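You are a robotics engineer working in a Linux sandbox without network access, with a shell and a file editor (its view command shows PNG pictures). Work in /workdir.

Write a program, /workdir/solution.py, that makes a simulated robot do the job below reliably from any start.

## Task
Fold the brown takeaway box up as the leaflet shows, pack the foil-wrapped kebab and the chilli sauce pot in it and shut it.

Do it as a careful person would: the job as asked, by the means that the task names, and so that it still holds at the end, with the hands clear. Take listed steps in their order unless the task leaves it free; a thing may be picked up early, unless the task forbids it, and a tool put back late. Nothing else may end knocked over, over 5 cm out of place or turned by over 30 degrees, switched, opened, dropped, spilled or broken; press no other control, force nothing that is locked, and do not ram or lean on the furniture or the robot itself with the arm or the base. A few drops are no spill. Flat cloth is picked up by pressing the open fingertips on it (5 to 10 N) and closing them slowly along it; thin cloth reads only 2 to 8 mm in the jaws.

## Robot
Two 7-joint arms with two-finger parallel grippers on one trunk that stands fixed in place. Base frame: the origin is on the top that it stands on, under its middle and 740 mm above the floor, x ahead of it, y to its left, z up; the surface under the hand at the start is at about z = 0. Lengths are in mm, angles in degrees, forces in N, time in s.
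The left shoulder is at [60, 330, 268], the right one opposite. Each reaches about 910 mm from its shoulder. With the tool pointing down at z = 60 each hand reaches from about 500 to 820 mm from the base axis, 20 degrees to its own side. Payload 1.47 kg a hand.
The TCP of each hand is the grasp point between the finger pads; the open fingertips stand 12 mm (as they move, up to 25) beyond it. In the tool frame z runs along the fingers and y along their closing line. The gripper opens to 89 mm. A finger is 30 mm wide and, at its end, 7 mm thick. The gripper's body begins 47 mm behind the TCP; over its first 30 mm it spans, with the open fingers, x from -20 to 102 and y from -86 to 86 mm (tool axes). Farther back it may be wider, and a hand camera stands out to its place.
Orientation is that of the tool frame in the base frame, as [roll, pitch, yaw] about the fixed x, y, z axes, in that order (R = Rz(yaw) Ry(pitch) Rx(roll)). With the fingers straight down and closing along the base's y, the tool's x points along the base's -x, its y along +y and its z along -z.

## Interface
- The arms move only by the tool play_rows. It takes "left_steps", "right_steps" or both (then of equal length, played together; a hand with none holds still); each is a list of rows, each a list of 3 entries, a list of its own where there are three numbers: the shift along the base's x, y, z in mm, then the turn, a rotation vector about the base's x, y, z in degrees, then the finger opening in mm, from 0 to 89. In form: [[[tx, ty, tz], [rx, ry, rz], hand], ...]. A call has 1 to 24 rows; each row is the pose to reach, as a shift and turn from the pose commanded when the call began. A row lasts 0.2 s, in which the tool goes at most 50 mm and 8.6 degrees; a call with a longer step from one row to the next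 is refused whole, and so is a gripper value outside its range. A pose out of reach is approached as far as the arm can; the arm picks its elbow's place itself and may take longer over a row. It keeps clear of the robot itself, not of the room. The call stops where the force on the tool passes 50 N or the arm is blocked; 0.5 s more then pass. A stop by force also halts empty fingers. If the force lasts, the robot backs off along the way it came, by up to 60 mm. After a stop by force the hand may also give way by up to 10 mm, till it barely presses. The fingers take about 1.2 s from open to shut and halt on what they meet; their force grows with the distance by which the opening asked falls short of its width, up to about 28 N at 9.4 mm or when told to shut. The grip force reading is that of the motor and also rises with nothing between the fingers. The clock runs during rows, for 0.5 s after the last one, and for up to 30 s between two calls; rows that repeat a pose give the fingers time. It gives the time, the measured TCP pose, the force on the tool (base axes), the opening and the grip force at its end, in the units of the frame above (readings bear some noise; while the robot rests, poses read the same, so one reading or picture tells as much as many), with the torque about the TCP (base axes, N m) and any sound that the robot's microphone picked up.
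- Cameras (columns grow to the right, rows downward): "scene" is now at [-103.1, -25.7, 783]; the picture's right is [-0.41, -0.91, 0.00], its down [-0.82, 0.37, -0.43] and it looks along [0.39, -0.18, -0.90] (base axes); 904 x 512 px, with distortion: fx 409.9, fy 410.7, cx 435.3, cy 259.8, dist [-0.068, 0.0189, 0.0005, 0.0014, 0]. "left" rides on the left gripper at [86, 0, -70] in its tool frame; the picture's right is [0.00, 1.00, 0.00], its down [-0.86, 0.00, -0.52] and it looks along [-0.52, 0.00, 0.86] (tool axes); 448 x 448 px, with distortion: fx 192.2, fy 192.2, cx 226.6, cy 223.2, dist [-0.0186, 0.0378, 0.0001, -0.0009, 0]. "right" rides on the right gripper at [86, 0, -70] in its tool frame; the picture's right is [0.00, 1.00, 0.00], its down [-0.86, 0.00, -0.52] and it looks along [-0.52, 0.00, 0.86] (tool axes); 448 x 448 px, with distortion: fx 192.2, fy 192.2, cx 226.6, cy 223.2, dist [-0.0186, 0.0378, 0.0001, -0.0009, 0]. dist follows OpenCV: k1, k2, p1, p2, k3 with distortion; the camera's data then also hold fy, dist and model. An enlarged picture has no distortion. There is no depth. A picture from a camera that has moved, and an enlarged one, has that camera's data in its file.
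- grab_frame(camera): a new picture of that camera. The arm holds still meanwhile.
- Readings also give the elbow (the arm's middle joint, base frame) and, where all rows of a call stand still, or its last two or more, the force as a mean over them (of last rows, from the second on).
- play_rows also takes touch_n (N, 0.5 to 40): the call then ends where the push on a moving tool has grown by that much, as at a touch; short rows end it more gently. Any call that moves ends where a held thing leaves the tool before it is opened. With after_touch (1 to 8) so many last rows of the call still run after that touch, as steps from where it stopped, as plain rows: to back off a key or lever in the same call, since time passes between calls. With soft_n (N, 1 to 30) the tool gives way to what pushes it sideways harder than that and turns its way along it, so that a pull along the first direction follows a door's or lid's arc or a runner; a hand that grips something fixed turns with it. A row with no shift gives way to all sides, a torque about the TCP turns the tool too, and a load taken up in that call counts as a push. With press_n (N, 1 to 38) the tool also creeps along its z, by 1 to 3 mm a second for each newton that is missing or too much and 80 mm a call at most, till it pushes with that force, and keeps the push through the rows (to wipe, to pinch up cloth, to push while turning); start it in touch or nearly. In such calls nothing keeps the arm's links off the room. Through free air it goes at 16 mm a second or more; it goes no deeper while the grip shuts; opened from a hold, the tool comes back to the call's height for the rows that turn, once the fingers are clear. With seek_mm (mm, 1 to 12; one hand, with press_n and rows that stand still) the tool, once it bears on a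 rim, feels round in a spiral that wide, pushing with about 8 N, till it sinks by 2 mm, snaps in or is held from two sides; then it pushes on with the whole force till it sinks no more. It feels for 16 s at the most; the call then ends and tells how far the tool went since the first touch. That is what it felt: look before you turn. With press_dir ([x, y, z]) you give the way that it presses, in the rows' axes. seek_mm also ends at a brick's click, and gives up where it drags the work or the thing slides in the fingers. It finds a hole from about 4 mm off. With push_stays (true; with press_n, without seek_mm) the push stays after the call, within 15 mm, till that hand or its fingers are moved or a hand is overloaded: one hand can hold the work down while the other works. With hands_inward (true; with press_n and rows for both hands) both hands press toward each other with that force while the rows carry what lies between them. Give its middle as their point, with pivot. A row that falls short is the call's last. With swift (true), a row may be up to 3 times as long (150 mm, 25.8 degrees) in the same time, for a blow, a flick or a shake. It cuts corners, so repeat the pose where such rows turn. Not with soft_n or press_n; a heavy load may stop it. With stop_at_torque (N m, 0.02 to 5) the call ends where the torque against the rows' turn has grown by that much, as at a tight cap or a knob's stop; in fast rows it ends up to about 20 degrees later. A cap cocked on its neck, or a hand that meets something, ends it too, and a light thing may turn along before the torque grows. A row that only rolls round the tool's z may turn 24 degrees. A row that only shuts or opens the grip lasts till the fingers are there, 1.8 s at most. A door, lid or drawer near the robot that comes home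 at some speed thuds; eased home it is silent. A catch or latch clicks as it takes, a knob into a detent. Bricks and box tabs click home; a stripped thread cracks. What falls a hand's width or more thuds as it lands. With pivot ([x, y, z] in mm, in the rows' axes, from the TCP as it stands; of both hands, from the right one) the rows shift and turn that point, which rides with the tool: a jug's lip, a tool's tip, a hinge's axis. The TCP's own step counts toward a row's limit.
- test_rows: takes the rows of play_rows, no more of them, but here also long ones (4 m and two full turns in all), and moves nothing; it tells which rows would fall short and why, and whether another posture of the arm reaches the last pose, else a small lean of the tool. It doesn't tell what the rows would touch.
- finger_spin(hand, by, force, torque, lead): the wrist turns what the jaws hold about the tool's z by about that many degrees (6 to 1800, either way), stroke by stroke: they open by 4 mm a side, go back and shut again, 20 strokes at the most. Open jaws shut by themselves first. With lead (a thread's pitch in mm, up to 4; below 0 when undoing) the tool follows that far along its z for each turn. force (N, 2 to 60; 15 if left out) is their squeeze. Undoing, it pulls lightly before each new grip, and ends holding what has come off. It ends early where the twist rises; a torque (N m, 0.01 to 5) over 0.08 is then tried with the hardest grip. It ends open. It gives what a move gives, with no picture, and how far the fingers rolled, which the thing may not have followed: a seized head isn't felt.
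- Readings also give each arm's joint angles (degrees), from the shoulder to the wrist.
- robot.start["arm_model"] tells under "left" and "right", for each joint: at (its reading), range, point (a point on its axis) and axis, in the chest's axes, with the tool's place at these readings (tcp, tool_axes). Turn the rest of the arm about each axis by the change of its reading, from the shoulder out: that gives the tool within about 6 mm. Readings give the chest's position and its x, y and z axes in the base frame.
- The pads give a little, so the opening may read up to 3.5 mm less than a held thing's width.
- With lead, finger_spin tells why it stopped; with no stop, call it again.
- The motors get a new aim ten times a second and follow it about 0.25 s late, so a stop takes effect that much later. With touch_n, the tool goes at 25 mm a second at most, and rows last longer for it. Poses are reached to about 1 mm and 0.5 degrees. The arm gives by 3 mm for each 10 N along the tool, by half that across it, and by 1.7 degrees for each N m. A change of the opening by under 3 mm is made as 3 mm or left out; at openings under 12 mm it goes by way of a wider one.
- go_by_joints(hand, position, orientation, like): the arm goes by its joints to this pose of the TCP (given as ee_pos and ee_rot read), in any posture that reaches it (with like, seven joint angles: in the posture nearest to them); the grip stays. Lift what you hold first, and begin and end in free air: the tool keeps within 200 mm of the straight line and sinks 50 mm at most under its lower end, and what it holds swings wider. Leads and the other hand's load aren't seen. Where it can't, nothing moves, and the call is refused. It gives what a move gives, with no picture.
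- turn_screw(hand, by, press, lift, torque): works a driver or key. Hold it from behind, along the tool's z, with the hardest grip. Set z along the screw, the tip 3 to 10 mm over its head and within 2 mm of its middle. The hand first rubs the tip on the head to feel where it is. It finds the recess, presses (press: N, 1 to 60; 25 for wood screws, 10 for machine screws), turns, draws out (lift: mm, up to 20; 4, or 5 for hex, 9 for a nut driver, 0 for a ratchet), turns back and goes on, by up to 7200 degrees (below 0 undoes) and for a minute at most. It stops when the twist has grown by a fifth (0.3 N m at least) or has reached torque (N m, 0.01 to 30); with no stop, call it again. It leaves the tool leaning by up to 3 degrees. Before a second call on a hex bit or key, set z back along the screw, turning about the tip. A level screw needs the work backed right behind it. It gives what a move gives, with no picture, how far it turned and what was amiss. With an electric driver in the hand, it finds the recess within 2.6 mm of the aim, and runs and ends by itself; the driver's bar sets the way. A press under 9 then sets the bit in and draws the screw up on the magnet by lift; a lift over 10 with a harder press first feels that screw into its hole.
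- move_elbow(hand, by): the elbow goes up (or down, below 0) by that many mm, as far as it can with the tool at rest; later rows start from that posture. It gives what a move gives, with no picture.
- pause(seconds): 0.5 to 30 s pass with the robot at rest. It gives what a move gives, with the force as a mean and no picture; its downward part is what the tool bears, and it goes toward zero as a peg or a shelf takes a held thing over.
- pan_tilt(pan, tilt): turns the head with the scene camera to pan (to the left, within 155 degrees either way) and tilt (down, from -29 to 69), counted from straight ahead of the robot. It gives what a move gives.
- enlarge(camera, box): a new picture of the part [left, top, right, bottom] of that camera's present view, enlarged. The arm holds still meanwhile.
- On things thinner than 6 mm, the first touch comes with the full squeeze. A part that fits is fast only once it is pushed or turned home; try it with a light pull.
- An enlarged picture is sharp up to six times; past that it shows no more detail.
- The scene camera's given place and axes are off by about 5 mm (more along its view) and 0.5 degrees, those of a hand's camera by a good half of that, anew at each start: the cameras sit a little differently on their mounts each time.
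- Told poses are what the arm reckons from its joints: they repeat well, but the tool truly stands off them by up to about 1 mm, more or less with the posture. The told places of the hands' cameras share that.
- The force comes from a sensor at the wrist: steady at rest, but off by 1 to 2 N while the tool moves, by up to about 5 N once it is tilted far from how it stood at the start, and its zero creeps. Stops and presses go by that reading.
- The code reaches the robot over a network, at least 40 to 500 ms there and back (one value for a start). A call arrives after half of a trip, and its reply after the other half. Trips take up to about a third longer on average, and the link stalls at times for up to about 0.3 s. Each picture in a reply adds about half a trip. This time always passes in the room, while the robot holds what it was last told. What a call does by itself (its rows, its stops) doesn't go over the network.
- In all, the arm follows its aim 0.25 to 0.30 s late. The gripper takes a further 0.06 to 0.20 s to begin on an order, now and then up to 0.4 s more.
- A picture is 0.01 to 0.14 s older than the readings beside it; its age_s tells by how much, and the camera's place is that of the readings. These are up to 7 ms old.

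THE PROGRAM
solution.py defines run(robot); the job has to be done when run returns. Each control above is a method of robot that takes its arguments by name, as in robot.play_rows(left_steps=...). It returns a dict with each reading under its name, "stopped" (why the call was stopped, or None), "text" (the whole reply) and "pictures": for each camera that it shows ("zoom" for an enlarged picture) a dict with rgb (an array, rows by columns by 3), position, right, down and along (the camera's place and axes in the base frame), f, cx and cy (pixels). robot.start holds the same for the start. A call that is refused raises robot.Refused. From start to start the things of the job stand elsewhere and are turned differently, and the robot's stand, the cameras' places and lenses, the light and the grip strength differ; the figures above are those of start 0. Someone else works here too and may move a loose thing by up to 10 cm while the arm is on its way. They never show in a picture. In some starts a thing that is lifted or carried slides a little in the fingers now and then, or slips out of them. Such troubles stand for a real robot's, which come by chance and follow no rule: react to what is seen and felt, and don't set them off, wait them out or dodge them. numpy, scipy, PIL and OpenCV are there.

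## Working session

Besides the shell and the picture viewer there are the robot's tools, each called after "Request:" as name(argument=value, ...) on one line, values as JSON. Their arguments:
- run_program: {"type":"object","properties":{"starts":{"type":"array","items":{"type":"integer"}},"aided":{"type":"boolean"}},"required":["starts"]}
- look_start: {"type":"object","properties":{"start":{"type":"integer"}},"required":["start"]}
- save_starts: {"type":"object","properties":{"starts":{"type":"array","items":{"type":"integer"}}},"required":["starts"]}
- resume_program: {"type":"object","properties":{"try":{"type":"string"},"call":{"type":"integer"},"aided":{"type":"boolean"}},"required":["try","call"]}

Start 0 reads:
time_s: 0.0
left_ee_pos: [387.2, -58.2, 285.8]
left_ee_rot: [-180.0, 0.0, 180.0]
left_contact_force: [0.0, 0.0, 0.0]
left_wrist_torque: [0.0, 0.0, 0.0]
left_grip_width: 88.8
left_finger_force: 0.1
left_joint angles: [45.1, 5.7, 5.1, 100.6, -0.5, 73.6, -129.7]
left_elbow: [114.0, 269.2, 554.0]
right_ee_pos: [68.5, -730.5, 260.5]
right_ee_rot: [180.0, 0.0, -180.0]
right_contact_force: [0.0, 0.0, 0.0]
right_wrist_torque: [0.0, 0.0, 0.0]
right_grip_width: 88.8
right_finger_force: 0.0
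right_joint angles: [-87.8, -14.4, -0.9, 126.6, -0.2, 67.8, 91.4]
right_elbow: [58.1, -307.9, 564.8]
chest position: [-0.0, 0.0, 267.9]
chest axes: [[1.0, 0.0, 0.0], [0.0, 1.0, 0.0], [0.0, 0.0, 1.0]]
head pan, tilt: [-24.3, 64.8]
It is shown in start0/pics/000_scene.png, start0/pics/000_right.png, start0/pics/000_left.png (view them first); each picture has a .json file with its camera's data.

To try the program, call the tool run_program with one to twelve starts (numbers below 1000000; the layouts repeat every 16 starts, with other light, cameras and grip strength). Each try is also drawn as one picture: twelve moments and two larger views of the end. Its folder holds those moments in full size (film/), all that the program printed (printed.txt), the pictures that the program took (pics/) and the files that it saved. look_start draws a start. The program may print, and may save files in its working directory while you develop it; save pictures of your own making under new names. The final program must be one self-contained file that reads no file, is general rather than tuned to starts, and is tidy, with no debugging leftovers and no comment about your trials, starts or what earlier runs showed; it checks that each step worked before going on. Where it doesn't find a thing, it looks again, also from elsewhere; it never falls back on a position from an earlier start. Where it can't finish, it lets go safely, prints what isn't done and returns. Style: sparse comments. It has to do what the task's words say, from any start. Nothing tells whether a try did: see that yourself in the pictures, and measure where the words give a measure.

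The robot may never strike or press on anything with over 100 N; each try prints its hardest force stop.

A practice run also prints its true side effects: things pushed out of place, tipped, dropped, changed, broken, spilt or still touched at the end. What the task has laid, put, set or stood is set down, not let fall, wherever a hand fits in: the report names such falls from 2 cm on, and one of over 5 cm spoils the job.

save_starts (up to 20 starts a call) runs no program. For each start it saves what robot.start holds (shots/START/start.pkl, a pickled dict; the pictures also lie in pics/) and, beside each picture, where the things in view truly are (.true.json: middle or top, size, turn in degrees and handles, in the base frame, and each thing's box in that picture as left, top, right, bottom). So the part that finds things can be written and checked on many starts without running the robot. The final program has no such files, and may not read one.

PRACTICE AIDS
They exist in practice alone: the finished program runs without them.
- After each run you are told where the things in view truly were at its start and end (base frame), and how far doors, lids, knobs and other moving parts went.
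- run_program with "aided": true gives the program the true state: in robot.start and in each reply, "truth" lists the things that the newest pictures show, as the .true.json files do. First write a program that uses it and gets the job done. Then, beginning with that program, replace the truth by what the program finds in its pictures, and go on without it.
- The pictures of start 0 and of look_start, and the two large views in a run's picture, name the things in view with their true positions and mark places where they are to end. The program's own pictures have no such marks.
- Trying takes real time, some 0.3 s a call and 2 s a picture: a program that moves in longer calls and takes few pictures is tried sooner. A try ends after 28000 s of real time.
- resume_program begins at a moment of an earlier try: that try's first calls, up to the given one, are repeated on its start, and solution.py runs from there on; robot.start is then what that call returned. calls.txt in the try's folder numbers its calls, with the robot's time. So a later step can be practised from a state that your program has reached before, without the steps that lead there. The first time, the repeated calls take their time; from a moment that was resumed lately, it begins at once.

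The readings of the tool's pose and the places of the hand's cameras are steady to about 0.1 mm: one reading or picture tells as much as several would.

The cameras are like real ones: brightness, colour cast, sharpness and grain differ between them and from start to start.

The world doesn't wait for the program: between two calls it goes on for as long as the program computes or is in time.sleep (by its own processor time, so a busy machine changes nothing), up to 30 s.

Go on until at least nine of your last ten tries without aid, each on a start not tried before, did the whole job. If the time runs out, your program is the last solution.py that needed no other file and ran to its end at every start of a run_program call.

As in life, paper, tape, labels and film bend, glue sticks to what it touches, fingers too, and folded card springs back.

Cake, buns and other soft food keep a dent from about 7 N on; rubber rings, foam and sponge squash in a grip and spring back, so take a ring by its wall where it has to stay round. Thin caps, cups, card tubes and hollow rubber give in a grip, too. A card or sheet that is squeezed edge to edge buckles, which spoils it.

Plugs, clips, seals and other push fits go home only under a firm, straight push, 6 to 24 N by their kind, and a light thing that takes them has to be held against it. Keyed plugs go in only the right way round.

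```bash
cd /workdir; ls -laR . | head -50; nproc; free -g; python3 -V; cat start0/pics/*.json
```

```text
.:
total 16
drwxr-xr-x  4 agent agent 4096 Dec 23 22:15 .
drwxr-xr-x 22 root  root  4096 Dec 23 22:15 ..
drwxr-xr-x  2 agent agent 4096 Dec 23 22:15 pics
drwxr-xr-x  3 agent agent 4096 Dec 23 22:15 start0

./pics:
total 8
drwxr-xr-x 2 agent agent 4096 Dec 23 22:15 .
drwxr-xr-x 4 agent agent 4096 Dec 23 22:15 ..

./start0:
total 12
drwxr-xr-x 3 agent agent 4096 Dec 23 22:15 .
drwxr-xr-x 4 agent agent 4096 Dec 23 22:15 ..
drwxr-xr-x 2 agent agent 4096 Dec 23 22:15 pics

./start0/pics:
total 1324
drwxr-xr-x 2 agent agent   4096 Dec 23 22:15 .
drwxr-xr-x 3 agent agent   4096 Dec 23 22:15 ..
-rw-r--r-- 1 agent agent    271 Jan  1  1970 000_left.json
-rw-r--r-- 1 agent agent 331211 Jan  1  1970 000_left.png
-rw-r--r-- 1 agent agent    273 Jan  1  1970 000_right.json
-rw-r--r-- 1 agent agent 254199 Jan  1  1970 000_right.png
-rw-r--r-- 1 agent agent    273 Jan  1  1970 000_scene.json
-rw-r--r-- 1 agent agent 743620 Jan  1  1970 000_scene.png
2
               total        used        free      shared  buff/cache   available
Mem:               3           0           3           0           0           3
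Swap:              0           0           0
Python 3.13.15
{"position": [300.6, -58.7, 356.6], "right": [0.0002, 1.0, 0.0006], "down": [0.8559, -0.0005, 0.5172], "along": [0.5172, 0.0004, -0.8559], "f": 192.2, "cx": 226.6, "cy": 223.2, "fy": 192.2, "dist": [-0.0186, 0.0378, 0.0001, -0.0009, 0], "model": "radial", "age_s": 0.097}{"position": [-17.6, -730.6, 329.7], "right": [-0.0001, 1.0, 0.0008], "down": [0.8559, -0.0003, 0.5173], "along": [0.5173, 0.0007, -0.8559], "f": 192.2, "cx": 226.6, "cy": 223.2, "fy": 192.2, "dist": [-0.0186, 0.0378, 0.0001, -0.0009, 0], "model": "radial", "age_s": 0.082}{"position": [-103.1, -25.7, 783.0], "right": [-0.4122, -0.9111, 0.0], "down": [-0.8245, 0.373, -0.4256], "along": [0.3877, -0.1754, -0.9049], "f": 409.9, "cx": 435.3, "cy": 259.8, "fy": 410.7, "dist": [-0.068, 0.0189, 0.0005, 0.0014, 0], "model": "radial", "age_s": 0.088}
```

View /workdir/start0/pics/000_scene.png

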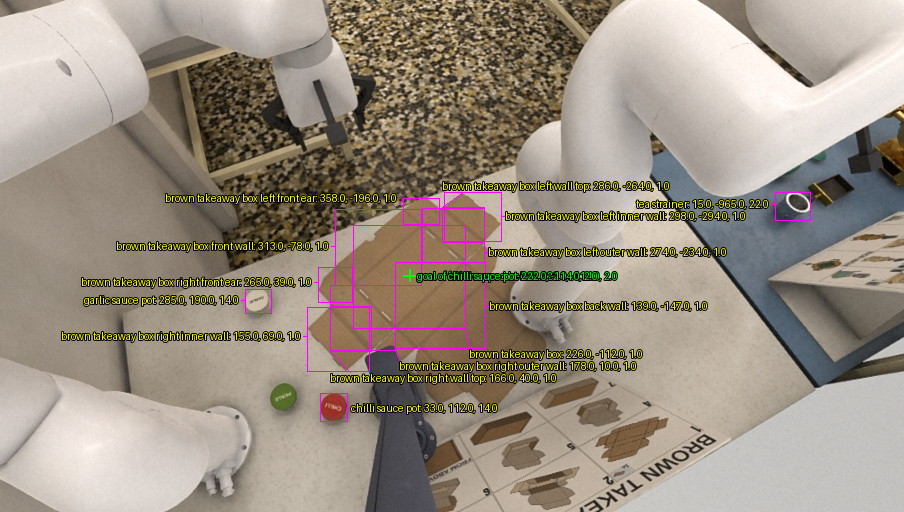

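View /workdir/start0/pics/000_right.png

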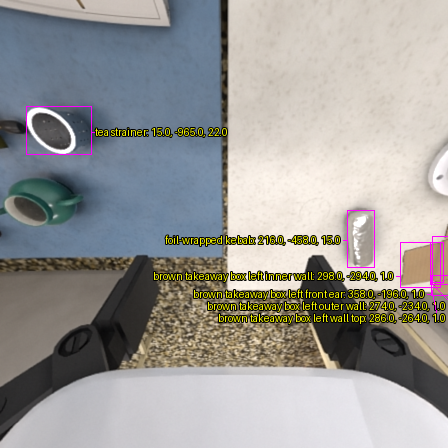

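View /workdir/start0/pics/000_left.png

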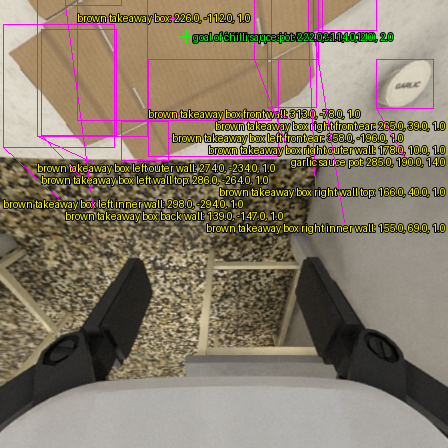

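Request:
save_starts(starts=[0,1,2,3,4,5,6,7,8,9,10,11,12,13,14,15])

```text
shots/0: start.pkl, pics/000_scene.true.json, pics/000_right.true.json, pics/000_left.true.json
shots/1: start.pkl, pics/000_scene.true.json, pics/000_right.true.json, pics/000_left.true.json
shots/2: start.pkl, pics/000_scene.true.json, pics/000_right.true.json, pics/000_left.true.json
shots/3: start.pkl, pics/000_scene.true.json, pics/000_right.true.json, pics/000_left.true.json
shots/4: start.pkl, pics/000_scene.true.json, pics/000_right.true.json, pics/000_left.true.json
shots/5: start.pkl, pics/000_scene.true.json, pics/000_right.true.json, pics/000_left.true.json
shots/6: start.pkl, pics/000_scene.true.json, pics/000_right.true.json, pics/000_left.true.json
shots/7: start.pkl, pics/000_scene.true.json, pics/000_right.true.json, pics/000_left.true.json
shots/8: start.pkl, pics/000_scene.true.json, pics/000_right.true.json, pics/000_left.true.json
shots/9: start.pkl, pics/000_scene.true.json, pics/000_right.true.json, pics/000_left.true.json
shots/10: start.pkl, pics/000_scene.true.json, pics/000_right.true.json, pics/000_left.true.json
shots/11: start.pkl, pics/000_scene.true.json, pics/000_right.true.json, pics/000_left.true.json
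shots/12: start.pkl, pics/000_scene.true.json, pics/000_right.true.json, pics/000_left.true.json
shots/13: start.pkl, pics/000_scene.true.json, pics/000_right.true.json, pics/000_left.true.json
shots/14: start.pkl, pics/000_scene.true.json, pics/000_right.true.json, pics/000_left.true.json
shots/15: start.pkl, pics/000_scene.true.json, pics/000_right.true.json, pics/000_left.true.json
```

Request:
look_start(start=1)

```text
time_s: 0.0
left_ee_pos: [67.0, 623.5, 317.3]
left_ee_rot: [-179.8, 0.3, -180.0]
left_contact_force: [0.0, 0.0, 0.0]
left_wrist_torque: [0.0, 0.0, 0.0]
left_grip_width: 88.9
left_finger_force: 0.1
left_joint angles: [-83.7, -36.5, -3.8, 134.3, -2.0, 82.3, 93.6]
left_elbow: [42.0, 199.1, 535.1]
right_ee_pos: [385.5, 68.5, 335.9]
right_ee_rot: [180.0, 0.0, 180.0]
right_contact_force: [0.0, 0.0, 0.0]
right_wrist_torque: [0.0, 0.0, 0.0]
right_grip_width: 88.9
right_finger_force: 0.0
right_joint angles: [46.3, 7.2, 4.9, 90.5, -0.6, 82.3, -128.8]
right_elbow: [118.0, -263.0, 552.1]
chest position: [0.0, 0.0, 268.1]
chest axes: [[1.0, -0.0002, 0.0], [0.0002, 1.0, 0.0], [0.0, 0.0, 1.0]]
head pan, tilt: [19.8, 63.1]
pictures: runs/002_start1/pics/000_scene.png, runs/002_start1/pics/000_right.png, runs/002_start1/pics/000_left.png
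```

```bash
cd /workdir; ls -R shots/0 runs; cat shots/0/pics/000_scene.true.json; echo; python3 -c "
import pickle
s=pickle.load(open('shots/0/start.pkl','rb'))
for k,v in s.items():
    if k=='pictures':
        for c,p in v.items(): print(c,{a:(b if a!='rgb' else b.shape) for a,b in p.items()})
    else: print(k,repr(v))
"; pip list 2>/dev/null
```

```text
runs:
002_start1

runs/002_start1:
pics

runs/002_start1/pics:
000_left.json
000_left.png
000_right.json
000_right.png
000_scene.json
000_scene.png

shots/0:
pics
start.pkl

shots/0/pics:
000_left.json
000_left.png
000_left.true.json
000_right.json
000_right.png
000_right.true.json
000_scene.json
000_scene.png
000_scene.true.json
{"time_s": 0.0, "things": [{"name": "brown takeaway box", "centre": [226.0, -112.0, 1.0], "size": [201.0, 127.0, 2.0], "yaw": 112.0, "tilt": 0, "foot_top_z": [0.0, 2.0], "box": [353, 225, 465, 328]}, {"name": "foil-wrapped kebab", "centre": [216.0, -458.0, 15.0], "size": [140.0, 40.0, 30.0], "yaw": -158.0, "tilt": 0, "foot_top_z": [0.0, 30.0]}, {"name": "brown takeaway box inside", "top": [222.0, -114.0, 2.0], "size": [162.0, 101.0], "yaw": 112.0}, {"name": "chilli sauce pot", "centre": [33.0, 112.0, 14.0], "size": [47.0, 47.0, 28.0], "yaw": 53.0, "tilt": 0, "foot_top_z": [0.0, 28.0], "box": [320, 393, 347, 421]}, {"name": "brown takeaway box front wall", "centre": [313.0, -78.0, 1.0], "moves": "turns", "axis": [0.37, -0.93, 0.0], "pivot": [285.0, -89.0, 1.0], "now": 0.0, "shut_open": [90.0, 0.0], "box": [335, 209, 421, 285]}, {"name": "brown takeaway box left front ear", "centre": [358.0, -196.0, 1.0], "handles": [[363.0, -219.0, 1.0]], "moves": "turns", "axis": [-0.93, -0.37, 0.0], "pivot": [350.0, -169.0, 1.0], "now": -0.0, "shut_open": [90.0, 0.0], "box": [403, 198, 439, 224]}, {"name":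 "brown takeaway box right front ear", "centre": [265.0, 39.0, 1.0], "handles": [[253.0, 59.0, 1.0]], "moves": "turns", "axis": [0.93, 0.37, 0.0], "pivot": [278.0, 14.0, 1.0], "now": -0.0, "shut_open": [90.0, 0.0], "box": [318, 267, 352, 302]}, {"name": "tea strainer", "centre": [15.0, -965.0, 22.0], "size": [53.0, 53.0, 44.0], "yaw": 90.0, "tilt": 0, "foot_top_z": [0.0, 44.0], "box": [775, 192, 810, 220]}, {"name": "brown takeaway box left outer wall", "centre": [274.0, -234.0, 1.0], "moves": "turns", "axis": [-0.93, -0.37, 0.0], "pivot": [263.0, -206.0, 1.0], "now": 0.0, "shut_open": [90.0, 0.0], "box": [422, 208, 484, 262]}, {"name": "brown takeaway box right outer wall", "centre": [178.0, 10.0, 1.0], "moves": "turns", "axis": [0.93, 0.37, 0.0], "pivot": [189.0, -18.0, 1.0], "now": 0.0, "shut_open": [90.0, 0.0], "box": [330, 285, 395, 350]}, {"name": "brown takeaway box left wall top", "centre": [286.0, -264.0, 1.0], "moves": "turns", "axis": [-0.93, -0.37, 0.0], "pivot": [285.0, -262.0, 1.0], "now": 0.0, "shut_open": [90.0, 0.0], "box": [442, 207, 484, 242]}, {"name": "brown takeaway box right wall top", "centre": [166.0, 40.0, 1.0], "moves": "turns", "axis": [0.93, 0.37, 0.0], "pivot": [167.0, 37.0, 1.0], "now": 0.0, "shut_open": [90.0, 0.0], "box": [330, 306, 371, 351]}, {"name": "brown takeaway box left inner wall", "centre": [298.0, -294.0, 1.0], "handles": [[306.0, -314.0, 1.0]], "moves": "turns", "axis": [-0.93, -0.37, 0.0], "pivot": [287.0, -266.0, 1.0], "now": 0.0, "shut_open": [90.0, 0.0], "box": [444, 192, 501, 241]}, {"name": "garlic sauce pot", "centre": [285.0, 190.0, 14.0], "size": [47.0, 47.0, 28.0], "yaw": 90.0, "tilt": 0, "foot_top_z": [0.0, 28.0], "box": [245, 289, 271, 313]}, {"name": "brown takeaway box back wall", "centre": [139.0, -147.0, 1.0],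 "moves": "turns", "axis": [-0.37, 0.93, 0.0], "pivot": [167.0, -136.0, 1.0], "now": -0.0, "shut_open": [90.0, 0.0], "box": [395, 262, 485, 348]}, {"name": "brown takeaway box right inner wall", "centre": [155.0, 69.0, 1.0], "handles": [[147.0, 90.0, 1.0]], "moves": "turns", "axis": [0.93, 0.37, 0.0], "pivot": [165.0, 42.0, 1.0], "now": 0.0, "shut_open": [90.0, 0.0], "box": [307, 307, 369, 371]}]}
stopped None
text 'time_s: 0.0\nleft_ee_pos: [387.2, -58.2, 285.8]\nleft_ee_rot: [-180.0, 0.0, 180.0]\nleft_contact_force: [0.0, 0.0, 0.0]\nleft_wrist_torque: [0.0, 0.0, 0.0]\nleft_grip_width: 88.8\nleft_finger_force: 0.1\nleft_joint angles: [45.1, 5.7, 5.1, 100.6, -0.5, 73.6, -129.7]\nleft_elbow: [114.0, 269.2, 554.0]\nright_ee_pos: [68.5, -730.5, 260.5]\nright_ee_rot: [180.0, 0.0, -180.0]\nright_contact_force: [0.0, 0.0, 0.0]\nright_wrist_torque: [0.0, 0.0, 0.0]\nright_grip_width: 88.8\nright_finger_force: 0.0\nright_joint angles: [-87.8, -14.4, -0.9, 126.6, -0.2, 67.8, 91.4]\nright_elbow: [58.1, -307.9, 564.8]\nchest position: [-0.0, 0.0, 267.9]\nchest axes: [[1.0, 0.0, 0.0], [0.0, 1.0, 0.0], [0.0, 0.0, 1.0]]\nhead pan, tilt: [-24.3, 64.8]'
time_s 0.0
left_ee_pos [387.2, -58.2, 285.8]
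left_ee_rot [-180.0, 0.0, 180.0]
left_contact_force [0.0, 0.0, 0.0]
left_wrist_torque [0.0, 0.0, 0.0]
left_grip_width 88.8
left_finger_force 0.1
left_joint angles [45.1, 5.7, 5.1, 100.6, -0.5, 73.6, -129.7]
left_elbow [114.0, 269.2, 554.0]
right_ee_pos [68.5, -730.5, 260.5]
right_ee_rot [180.0, 0.0, -180.0]
right_contact_force [0.0, 0.0, 0.0]
right_wrist_torque [0.0, 0.0, 0.0]
right_grip_width 88.8
right_finger_force 0.0
right_joint angles [-87.8, -14.4, -0.9, 126.6, -0.2, 67.8, 91.4]
right_elbow [58.1, -307.9, 564.8]
chest position [-0.0, 0.0, 267.9]
chest axes [[1.0, 0.0, 0.0], [0.0, 1.0, 0.0], [0.0, 0.0, 1.0]]
head pan, tilt [-24.3, 64.8]
scene {'position': array([-103.1,  -25.7,  783. ]), 'right': array([-0.4122, -0.9111,  0.    ]), 'down': array([-0.8245,  0.373 , -0.4256]), 'along': array([ 0.3877, -0.1754, -0.9049]), 'f': 409.9, 'cx': 435.3, 'cy': 259.8, 'fy': 410.7, 'dist': array([-0.068 ,  0.0189,  0.0005,  0.0014,  0.    ]), 'model': 'radial', 'age_s': 0.088, 'rgb': (512, 904, 3)}
right {'position': array([ -17.6, -730.6,  329.7]), 'right': array([-1.e-04,  1.e+00,  8.e-04]), 'down': array([ 8.559e-01, -3.000e-04,  5.173e-01]), 'along': array([ 5.173e-01,  7.000e-04, -8.559e-01]), 'f': 192.2, 'cx': 226.6, 'cy': 223.2, 'fy': 192.2, 'dist': array([-0.0186,  0.0378,  0.0001, -0.0009,  0.    ]), 'model': 'radial', 'age_s': 0.082, 'rgb': (448, 448, 3)}
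left {'position': array([300.6, -58.7, 356.6]), 'right': array([2.e-04, 1.e+00, 6.e-04]), 'down': array([ 8.559e-01, -5.000e-04,  5.172e-01]), 'along': array([ 5.172e-01,  4.000e-04, -8.559e-01]), 'f': 192.2, 'cx': 226.6, 'cy': 223.2, 'fy': 192.2, 'dist': array([-0.0186,  0.0378,  0.0001, -0.0009,  0.    ]), 'model': 'radial', 'age_s': 0.097, 'rgb': (448, 448, 3)}
arm_model {'left': {'at': [45.05, 5.72, 5.1, 100.63, -0.52, 73.65, -129.73], 'range': [[-175.0, 175.0], [-116.0, 118.0], [-175.0, 175.0], [-3.0, 181.0], [-175.0, 175.0], [-95.0, 178.0], [-175.0, 175.0]], 'point': [[60.0, 330.0, 0.0], [60.0, 330.0, 0.0], [80.6, 309.3, 291.6], [114.1, 269.2, 286.4], [338.6, 0.1, 264.5], [338.6, 0.1, 264.5], [387.2, -58.4, 167.5]], 'axis': [[0.0, 0.0, -1.0], [0.7078, 0.7064, 0.0], [-0.0704, 0.0705, -0.995], [0.7675, 0.641, -0.0089], [-0.6133, 0.7381, 0.2811], [0.7691, 0.6391, -0.0001], [-0.0002, 0.0004, 1.0]], 'slides': [False, False, False, False, False, False, False], 'tcp': [387.2, -58.4, 17.7], 'tool_axes': [[-1.0, 0.0, -0.0002], [0.0, 1.0, -0.0004], [0.0002, -0.0004, -1.0]]}, 'right': {'at': [-87.83, -14.38, -0.89, 126.58, -0.22, 67.79, 91.4], 'range': [[-175.0, 175.0], [-116.0, 118.0], [-175.0, 175.0], [-3.0, 181.0], [-175.0, 175.0], [-95.0, 178.0], [-175.0, 175.0]], 'point': [[60.0, -330.0, 0.0], [60.0, -330.0, 0.0], [57.2, -257.3, 283.9], [58.4, -308.1, 296.9], [66.5, -654.4, 239.3], [66.5, -654.4, 239.3], [68.4, -730.4, 142.3]], 'axis': [[0.0, 0.0, 1.0], [0.9993, 0.0379, 0.0], [-0.0094, 0.2482, 0.9687], [0.9997, 0.023, 0.0038], [0.0227, -0.9256, -0.3777], [0.9997, 0.0244, 0.0003], [0.0003, -0.0003, -1.0]], 'slides': [False, False, False, False, False, False, False], 'tcp': [68.5, -730.5, -7.5], 'tool_axes': [[-1.0, 0.0001, -0.0003], [0.0001, 1.0, -0.0003], [0.0003, -0.0003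, -1.0]]}}
```

View /workdir/runs/002_start1/pics/000_scene.png

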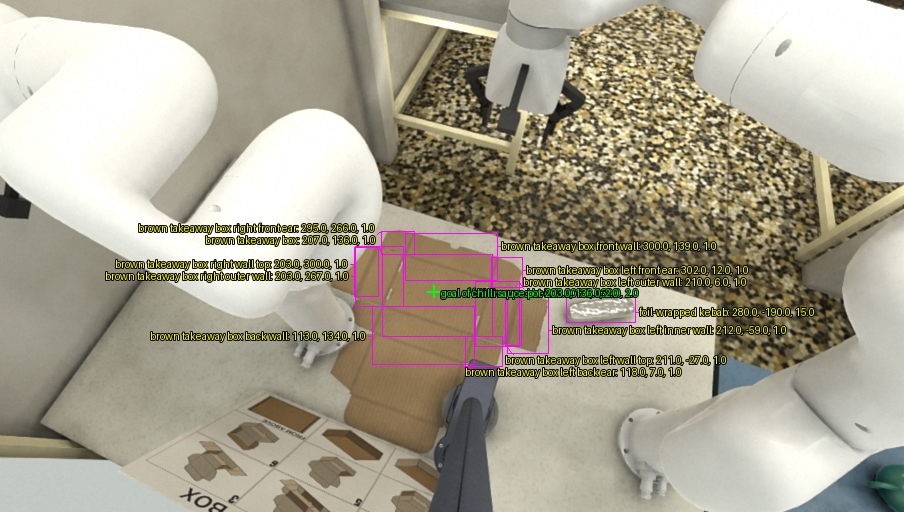

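```bash
cd /workdir; mkdir -p tmp; python3 -c "
import pickle, numpy as np, cv2
for g in range(4):
    ims=[]
    for i in range(4*g,4*g+4):
        s=pickle.load(open(f'shots/{i}/start.pkl','rb'))
        im=s['pictures']['scene']['rgb'][:,:,::-1].copy()
        cv2.putText(im,str(i),(10,40),0,1.3,(0,0,255),3)
        ims.append(im)
    cv2.imwrite(f'tmp/g{g}.png',np.vstack([np.hstack(ims[:2]),np.hstack(ims[2:])]))
import json
for i in range(16):
    s=pickle.load(open(f'shots/{i}/start.pkl','rb'))
    th={}
    for c in ['scene','left','right']:
        for t in json.load(open(f'shots/{i}/pics/000_{c}.true.json'))['things']: th[t['name']]=t
    print(i,s['left_ee_pos'],s['right_ee_pos'],s['head pan, tilt'],s['pictures']['scene']['position'],s['arm_model']['left']['point'][0])
    for n,t in th.items():
        if 'size' in t: print('    ',n,t.get('centre',t.get('top')),t['size'],t['yaw'])
"
```

```text
0 [387.2, -58.2, 285.8] [68.5, -730.5, 260.5] [-24.3, 64.8] [-103.1  -25.7  783. ] [60.0, 330.0, 0.0]
     brown takeaway box [226.0, -112.0, 1.0] [201.0, 127.0, 2.0] 112.0
     foil-wrapped kebab [216.0, -458.0, 15.0] [140.0, 40.0, 30.0] -158.0
     brown takeaway box inside [222.0, -114.0, 2.0] [162.0, 101.0] 112.0
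     chilli sauce pot [33.0, 112.0, 14.0] [47.0, 47.0, 28.0] 53.0
     tea strainer [15.0, -965.0, 22.0] [53.0, 53.0, 44.0] 90.0
     garlic sauce pot [285.0, 190.0, 14.0] [47.0, 47.0, 28.0] 90.0
1 [67.0, 623.5, 317.3] [385.5, 68.5, 335.9] [19.8, 63.1] [-99.2  21.9 784.9] [60.0, 330.0, 0.0]
     brown takeaway box [207.0, 136.0, 1.0] [201.0, 127.0, 2.0] 91.0
     foil-wrapped kebab [280.0, -190.0, 15.0] [140.0, 40.0, 30.0] 116.0
     brown takeaway box inside [203.0, 136.0, 2.0] [162.0, 101.0] 91.0
     chilli sauce pot [213.0, 473.0, 14.0] [47.0, 47.0, 28.0] -95.0
     pickle pot [85.0, 490.0, 14.0] [47.0, 47.0, 28.0] 90.0
     garlic sauce pot [285.0, 490.0, 14.0] [47.0, 47.0, 28.0] 90.0
2 [66.2, 623.7, 256.1] [462.1, 24.7, 295.2] [20.9, 62.5] [-98.8  23.3 785.6] [60.0, 330.0, 0.0]
     brown takeaway box [210.0, 133.0, 1.0] [201.0, 127.0, 2.0] 110.0
     foil-wrapped kebab [185.0, -164.0, 15.0] [140.0, 40.0, 30.0] 165.0
     brown takeaway box inside [207.0, 132.0, 2.0] [162.0, 101.0] 110.0
     chilli sauce pot [166.0, 462.0, 14.0] [47.0, 47.0, 28.0] 50.0
     pickle pot [85.0, 490.0, 14.0] [47.0, 47.0, 28.0] 90.0
     garlic sauce pot [285.0, 490.0, 14.0] [47.0, 47.0, 28.0] 90.0
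3 [66.2, 623.5, 313.7] [534.5, 0.1, 241.1] [27.8, 64.7] [-104.6   29.1  783.1] [60.0, 330.0, 0.0]
     brown takeaway box [223.0, 172.0, 1.0] [201.0, 127.0, 2.0] 103.0
     foil-wrapped kebab [234.0, -106.0, 15.0] [140.0, 40.0, 30.0] -3.0
     brown takeaway box inside [219.0, 171.0, 2.0] [162.0, 101.0] 103.0
     chilli sauce pot [191.0, 482.0, 14.0] [47.0, 47.0, 28.0] 54.0
     pickle pot [85.0, 490.0, 14.0] [47.0, 47.0, 28.0] 90.0
     garlic sauce pot [285.0, 490.0, 14.0] [47.0, 47.0, 28.0] 90.0
4 [66.6, 623.3, 318.7] [454.6, 87.1, 251.5] [13.9, 66.3] [-101.3   14.6  781.4] [60.0, 330.0, 0.0]
     brown takeaway box [233.0, 170.0, 1.0] [201.0, 127.0, 2.0] 65.0
     foil-wrapped kebab [200.0, -164.0, 15.0] [140.0, 40.0, 30.0] 83.0
     brown takeaway box inside [229.0, 171.0, 2.0] [162.0, 101.0] 65.0
     chilli sauce pot [187.0, 456.0, 14.0] [47.0, 47.0, 28.0] 82.0
     pickle pot [85.0, 490.0, 14.0] [47.0, 47.0, 28.0] 90.0
     garlic sauce pot [285.0, 490.0, 14.0] [47.0, 47.0, 28.0] 90.0
5 [66.3, 623.3, 320.1] [458.9, 63.4, 240.8] [15.7, 65.9] [-101.    16.6  781.2] [60.0, 330.0, 0.0]
     brown takeaway box [240.0, 123.0, 1.0] [201.0, 127.0, 2.0] 81.0
     foil-wrapped kebab [324.0, -135.0, 15.0] [140.0, 40.0, 30.0] -71.0
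     brown takeaway box inside [236.0, 124.0, 2.0] [162.0, 101.0] 81.0
     chilli sauce pot [198.0, 460.0, 14.0] [47.0, 47.0, 28.0] -21.0
     pickle pot [85.0, 490.0, 14.0] [47.0, 47.0, 28.0] 90.0
     garlic sauce pot [285.0, 490.0, 14.0] [47.0, 47.0, 28.0] 90.0
6 [66.1, 623.6, 261.3] [512.6, 10.5, 313.1] [21.0, 68.2] [-106.    20.8  779.4] [60.0, 330.0, 0.0]
     brown takeaway box [246.0, 185.0, 1.0] [201.0, 127.0, 2.0] 97.0
     foil-wrapped kebab [240.0, -250.0, 15.0] [140.0, 40.0, 30.0] 29.0
     brown takeaway box inside [242.0, 185.0, 2.0] [162.0, 101.0] 97.0
     chilli sauce pot [159.0, 508.0, 14.0] [47.0, 47.0, 28.0] 153.0
     pickle pot [85.0, 490.0, 14.0] [47.0, 47.0, 28.0] 90.0
     garlic sauce pot [285.0, 490.0, 14.0] [47.0, 47.0, 28.0] 90.0
7 [66.4, 623.9, 262.9] [458.9, 64.6, 263.2] [16.6, 67.7] [-103.8   16.8  780. ] [60.0, 330.0, 0.0]
     brown takeaway box [222.0, 207.0, 1.0] [201.0, 127.0, 2.0] 99.0
     foil-wrapped kebab [171.0, -240.0, 15.0] [140.0, 40.0, 30.0] -18.0
     brown takeaway box inside [218.0, 206.0, 2.0] [162.0, 101.0] 99.0
     chilli sauce pot [156.0, 563.0, 14.0] [47.0, 47.0, 28.0] -7.0
     pickle pot [85.0, 490.0, 14.0] [47.0, 47.0, 28.0] 90.0
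     garlic sauce pot [285.0, 490.0, 14.0] [47.0, 47.0, 28.0] 90.0
8 [385.9, -69.2, 318.0] [68.0, -730.6, 321.2] [-21.6, 61.0] [-97.5 -24.7 787.3] [60.0, 330.0, 0.0]
     brown takeaway box [217.0, -112.0, 1.0] [201.0, 127.0, 2.0] 58.0
     foil-wrapped kebab [285.0, -443.0, 15.0] [140.0, 40.0, 30.0] 137.0
     brown takeaway box inside [213.0, -110.0, 2.0] [162.0, 101.0] 58.0
     chilli sauce pot [171.0, 158.0, 14.0] [47.0, 47.0, 28.0] -98.0
     tea strainer [15.0, -965.0, 22.0] [53.0, 53.0, 44.0] 90.0
     garlic sauce pot [285.0, 190.0, 14.0] [47.0, 47.0, 28.0] 90.0
     green teapot [125.0, -1040.0, 32.0] [141.0, 85.0, 63.0] 100.0
9 [390.4, -34.3, 334.1] [67.9, -730.9, 317.0] [-20.7, 67.0] [-104.3  -21.1  780.7] [60.0, 330.0, 0.0]
     brown takeaway box [265.0, -114.0, 1.0] [201.0, 127.0, 2.0] 70.0
     foil-wrapped kebab [183.0, -478.0, 15.0] [140.0, 40.0, 30.0] 14.0
     brown takeaway box inside [261.0, -112.0, 2.0] [162.0, 101.0] 70.0
     chilli sauce pot [158.0, 138.0, 14.0] [47.0, 47.0, 28.0] 15.0
     tea strainer [15.0, -965.0, 22.0] [53.0, 53.0, 44.0] 90.0
     garlic sauce pot [285.0, 190.0, 14.0] [47.0, 47.0, 28.0] 90.0
     green teapot [125.0, -1040.0, 32.0] [141.0, 85.0, 63.0] 100.0
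10 [66.2, 623.8, 341.0] [511.3, 20.4, 253.6] [16.5, 67.6] [-103.7   16.7  780.1] [60.0, 330.0, 0.0]
     brown takeaway box [217.0, 190.0, 1.0] [201.0, 127.0, 2.0] 71.0
     foil-wrapped kebab [193.0, -187.0, 15.0] [140.0, 40.0, 30.0] -135.0
     brown takeaway box inside [213.0, 191.0, 2.0] [162.0, 101.0] 71.0
     chilli sauce pot [194.0, 546.0, 14.0] [47.0, 47.0, 28.0] -157.0
     pickle pot [85.0, 490.0, 14.0] [47.0, 47.0, 28.0] 90.0
     garlic sauce pot [285.0, 490.0, 14.0] [47.0, 47.0, 28.0] 90.0
11 [66.3, 623.6, 338.8] [463.4, 5.3, 323.6] [18.3, 62.9] [-98.3  20.4 785.2] [60.0, 330.0, 0.0]
     brown takeaway box [236.0, 120.0, 1.0] [201.0, 127.0, 2.0] 86.0
     foil-wrapped kebab [113.0, -177.0, 15.0] [140.0, 40.0, 30.0] 54.0
     brown takeaway box inside [232.0, 121.0, 2.0] [162.0, 101.0] 86.0
     chilli sauce pot [221.0, 621.0, 14.0] [47.0, 47.0, 28.0] -136.0
     pickle pot [85.0, 490.0, 14.0] [47.0, 47.0, 28.0] 90.0
     garlic sauce pot [285.0, 490.0, 14.0] [47.0, 47.0, 28.0] 90.0
12 [390.1, -34.5, 331.6] [68.8, -730.5, 299.8] [-24.3, 67.8] [-106.6  -24.1  779.8] [60.0, 330.0, 0.0]
     brown takeaway box [203.0, -92.0, 1.0] [201.0, 127.0, 2.0] 62.0
     foil-wrapped kebab [189.0, -533.0, 15.0] [140.0, 40.0, 30.0] 73.0
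     brown takeaway box inside [200.0, -90.0, 2.0] [162.0, 101.0] 62.0
     chilli sauce pot [164.0, 214.0, 14.0] [47.0, 47.0, 28.0] -69.0
     tea strainer [15.0, -965.0, 22.0] [53.0, 53.0, 44.0] 90.0
     garlic sauce pot [285.0, 190.0, 14.0] [47.0, 47.0, 28.0] 90.0
     green teapot [125.0, -1040.0, 32.0] [141.0, 85.0, 63.0] 100.0
     samovar leaflet [-194.0, -1010.0, 133.0] [420.0, 193.0, 265.0] 90.0
13 [66.0, 623.9, 323.7] [388.8, 46.3, 316.2] [19.4, 69.4] [-106.8   18.7  778.2] [60.0, 330.0, 0.0]
     brown takeaway box [159.0, 113.0, 1.0] [201.0, 127.0, 2.0] 81.0
     foil-wrapped kebab [184.0, -204.0, 15.0] [140.0, 40.0, 30.0] 149.0
     brown takeaway box inside [155.0, 114.0, 2.0] [162.0, 101.0] 81.0
     chilli sauce pot [178.0, 561.0, 14.0] [47.0, 47.0, 28.0] -80.0
     pickle pot [35.0, 440.0, 14.0] [47.0, 47.0, 28.0] 90.0
     garlic sauce pot [235.0, 440.0, 14.0] [47.0, 47.0, 28.0] 90.0
14 [66.1, 623.5, 341.0] [458.4, 63.7, 272.3] [13.5, 69.1] [-104.9   13.2  778.5] [60.0, 330.0, 0.0]
     brown takeaway box [227.0, 124.0, 1.0] [201.0, 127.0, 2.0] 63.0
     foil-wrapped kebab [92.0, -166.0, 15.0] [140.0, 40.0, 30.0] -64.0
     brown takeaway box inside [223.0, 126.0, 2.0] [162.0, 101.0] 63.0
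     chilli sauce pot [281.0, 561.0, 14.0] [47.0, 47.0, 28.0] -18.0
     pickle pot [85.0, 490.0, 14.0] [47.0, 47.0, 28.0] 90.0
     garlic sauce pot [285.0, 490.0, 14.0] [47.0, 47.0, 28.0] 90.0
15 [66.1, 623.6, 317.4] [388.3, 52.2, 306.4] [23.1, 65.9] [-103.8   23.9  781.9] [60.0, 330.0, 0.0]
     brown takeaway box [184.0, 177.0, 1.0] [201.0, 127.0, 2.0] 98.0
     foil-wrapped kebab [247.0, -222.0, 15.0] [140.0, 40.0, 30.0] 56.0
     brown takeaway box inside [180.0, 176.0, 2.0] [162.0, 101.0] 98.0
     chilli sauce pot [235.0, 566.0, 14.0] [47.0, 47.0, 28.0] -114.0
     pickle pot [35.0, 440.0, 14.0] [47.0, 47.0, 28.0] 90.0
     garlic sauce pot [235.0, 440.0, 14.0] [47.0, 47.0, 28.0] 90.0
```

View /workdir/tmp/g0.png

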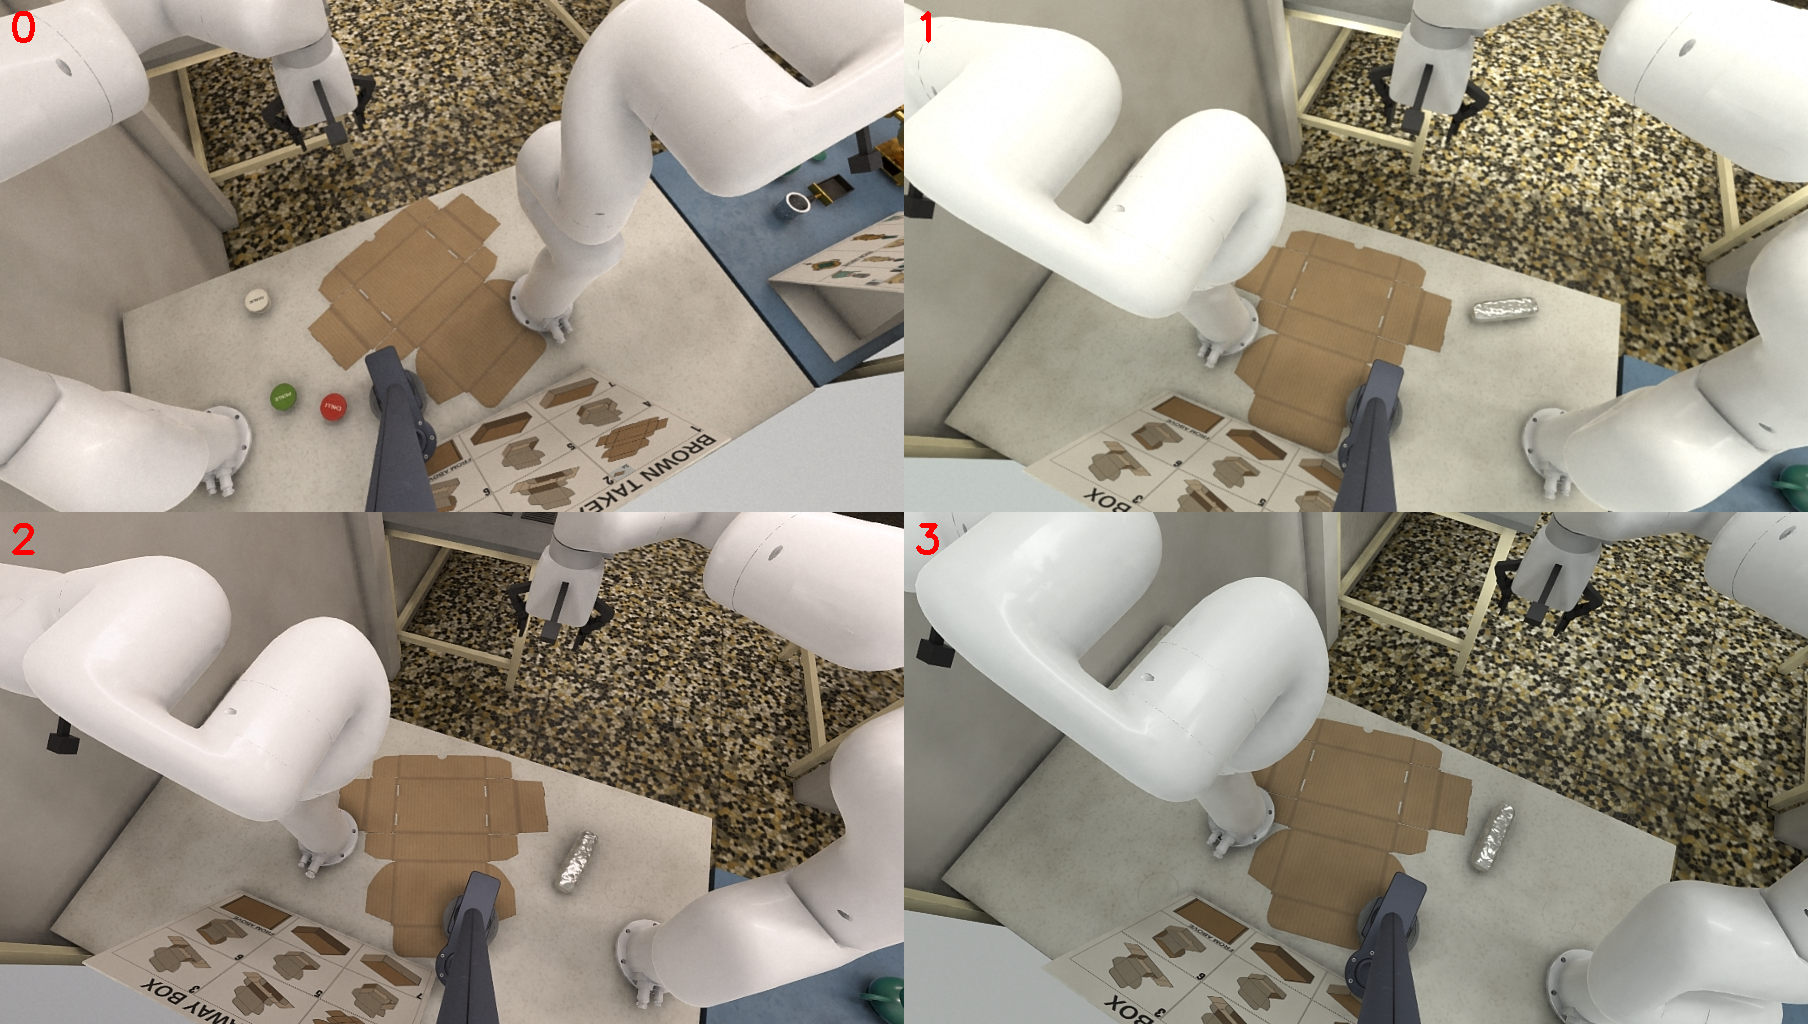

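```bash
cd /workdir; cat > solution.py <<'EOF'
import numpy as np, json
from PIL import Image
def run(robot):
    print(json.dumps(robot.start.get('truth'), indent=0)[:200])
    r = robot.enlarge(camera='scene', box=[290,170,560,420])
    r = robot.pan_tilt(pan=-155, tilt=62)
    print(r['text'])
    r = robot.grab_frame(camera='scene')
    r = robot.pan_tilt(pan=-90, tilt=69)
    r = robot.grab_frame(camera='scene')
    r = robot.pan_tilt(pan=0, tilt=69)
    r = robot.grab_frame(camera='scene')
    print(r['text'])
EOF
```

```text
(no output)
```

Request:
run_program(starts=[0], aided=true)

```text
start 0: the program ran to its end; ended at 8 s after 7 calls; force stops 0; side effects: none; picture: runs/003_start0/film.png
truly, at the start (base frame, mm): brown takeaway box middle [226.0, -112.0, 1.0], turned 112.0 degrees; foil-wrapped kebab middle [216.0, -458.0, 15.0], turned -158.0 degrees; brown takeaway box inside top [222.0, -114.0, 2.0], turned 112.0 degrees; chilli sauce pot middle [33.0, 112.0, 14.0], turned 53.0 degrees; brown takeaway box front wall middle [313.0, -78.0, 1.0], turned to 0.0 degrees (shut 90.0, open 0.0); brown takeaway box left front ear middle [358.0, -196.0, 1.0], turned to -0.0 degrees (shut 90.0, open 0.0); brown takeaway box right front ear middle [265.0, 39.0, 1.0], turned to -0.0 degrees (shut 90.0, open 0.0); tea strainer middle [15.0, -965.0, 22.0], turned 90.0 degrees; brown takeaway box left outer wall middle [274.0, -234.0, 1.0], turned to 0.0 degrees (shut 90.0, open 0.0); brown takeaway box right outer wall middle [178.0, 10.0, 1.0], turned to 0.0 degrees (shut 90.0, open 0.0); brown takeaway box left wall top middle [286.0, -264.0, 1.0], turned to 0.0 degrees (shut 90.0, open 0.0); brown takeaway box right wall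 top middle [166.0, 40.0, 1.0], turned to 0.0 degrees (shut 90.0, open 0.0); brown takeaway box left inner wall middle [298.0, -294.0, 1.0], turned to 0.0 degrees (shut 90.0, open 0.0); garlic sauce pot middle [285.0, 190.0, 14.0], turned 90.0 degrees; brown takeaway box back wall middle [139.0, -147.0, 1.0], turned to -0.0 degrees (shut 90.0, open 0.0); brown takeaway box right inner wall middle [155.0, 69.0, 1.0], turned to 0.0 degrees (shut 90.0, open 0.0)
truly, at the end (base frame, mm): brown takeaway box middle [226.0, -112.0, 1.0], turned 112.0 degrees; foil-wrapped kebab middle [216.0, -458.0, 15.0], turned -158.0 degrees; brown takeaway box inside top [222.0, -114.0, 2.0], turned 112.0 degrees; chilli sauce pot middle [33.0, 112.0, 14.0], turned 53.0 degrees; brown takeaway box front wall middle [313.0, -78.0, 1.0], turned to 0.0 degrees (shut 90.0, open 0.0); brown takeaway box left front ear middle [358.0, -196.0, 1.0], turned to -0.0 degrees (shut 90.0, open 0.0); brown takeaway box right front ear middle [265.0, 39.0, 1.0], turned to -0.0 degrees (shut 90.0, open 0.0); tea strainer middle [15.0, -965.0, 22.0], turned 90.0 degrees; brown takeaway box left outer wall middle [274.0, -234.0, 1.0], turned to 0.0 degrees (shut 90.0, open 0.0); brown takeaway box right outer wall middle [178.0, 10.0, 1.0], turned to 0.0 degrees (shut 90.0, open 0.0); brown takeaway box left wall top middle [286.0, -264.0, 1.0], turned to 0.0 degrees (shut 90.0, open 0.0); brown takeaway box right wall top middle [166.0, 40.0, 1.0], turned to 0.0 degrees (shut 90.0, open 0.0); brown takeaway box left inner wall middle [298.0, -294.0, 1.0], turned to 0.0 degrees (shut 90.0, open 0.0); garlic sauce pot middle [285.0, 190.0, 14.0], turned 90.0 degrees; brown takeaway box back wall middle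 [139.0, -147.0, 1.0], turned to -0.0 degrees (shut 90.0, open 0.0); brown takeaway box right inner wall middle [155.0, 69.0, 1.0], turned to 0.0 degrees (shut 90.0, open 0.0)
truly, parts that move: brown takeaway box front wall turns from 90 (shut) to 0 (open) degrees: 0 at the start, 0 to 0 on the way, 0 at the end; brown takeaway box left front ear turns from 90 (shut) to 0 (open) degrees: -0 at the start, -0 to -0 on the way, -0 at the end; brown takeaway box right front ear turns from 90 (shut) to 0 (open) degrees: -0 at the start, -0 to -0 on the way, -0 at the end; brown takeaway box left outer wall turns from 90 (shut) to 0 (open) degrees: 0 at the start, 0 to 0 on the way, 0 at the end; brown takeaway box right outer wall turns from 90 (shut) to 0 (open) degrees: 0 at the start, 0 to 0 on the way, 0 at the end; brown takeaway box left wall top turns from 90 (shut) to 0 (open) degrees: 0 at the start, 0 to 0 on the way, 0 at the end; brown takeaway box right wall top turns from 90 (shut) to 0 (open) degrees: 0 at the start, 0 to 0 on the way, 0 at the end; brown takeaway box left inner wall turns from 90 (shut) to 0 (open) degrees: 0 at the start, 0 to 0 on the way, 0 at the end
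[
{
"name": "brown takeaway box",
"centre": [
226.0,
-112.0,
1.0
],
"size": [
201.0,
127.0,
2.0
],
"yaw": 112.0,
"tilt": 0,
"foot_top_z": [
0.0,
2.0
]
},
{
"name": "foil-wrapped kebab",
"centre": [
21
time_s: 3.0
left_ee_pos: [387.2, -58.2, 285.7]
left_ee_rot: [-180.0, 0.0, 180.0]
left_contact_force: [0.0, 0.1, 0.1]
left_wrist_torque: [-0.01, 0.0, 0.0]
left_grip_width: 88.8
left_finger_force: 0.0
left_joint angles: [45.1, 5.7, 5.1, 100.6, -0.5, 73.6, -129.7]
left_elbow: [114.0, 269.2, 554.0]
right_ee_pos: [68.5, -730.5, 260.5]
right_ee_rot: [180.0, 0.0, -180.0]
right_contact_force: [0.0, 0.1, 0.0]
right_wrist_torque: [-0.01, 0.0, 0.0]
right_grip_width: 88.8
right_finger_force: 0.1
right_joint angles: [-87.8, -14.4, -0.9, 126.6, -0.2, 67.8, 91.4]
right_elbow: [58.1, -307.9, 564.8]
chest position: [-0.0, 0.0, 267.9]
chest axes: [[1.0, 0.0, 0.0], [0.0, 1.0, 0.0], [0.0, 0.0, 1.0]]
head pan, tilt: [-154.7, 62.0]
taken
```

```bash
cd /workdir; ls -R runs/003_start0; cat runs/003_start0/calls.txt
```

```text
runs/003_start0:
calls.txt
film
film.png
pics
printed.txt
solution.py

runs/003_start0/film:
00_0s.png
01_0s.png
02_3s.png
03_3s.png
04_3s.png
05_6s.png
06_6s.png
07_8s.png
08_8s.png
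09_8s.png
10_8s.png
11_8s.png

runs/003_start0/pics:
000_left.json
000_left.png
000_right.json
000_right.png
000_scene.json
000_scene.png
001_zoom.json
001_zoom.png
003_scene.json
003_scene.png
005_scene.json
005_scene.png
007_scene.json
007_scene.png
1 0.1 s enlarge
2 3.0 s pan_tilt
3 3.2 s grab_frame
4 5.3 s pan_tilt
5 5.5 s grab_frame
6 7.9 s pan_tilt
7 8.1 s grab_frame
```

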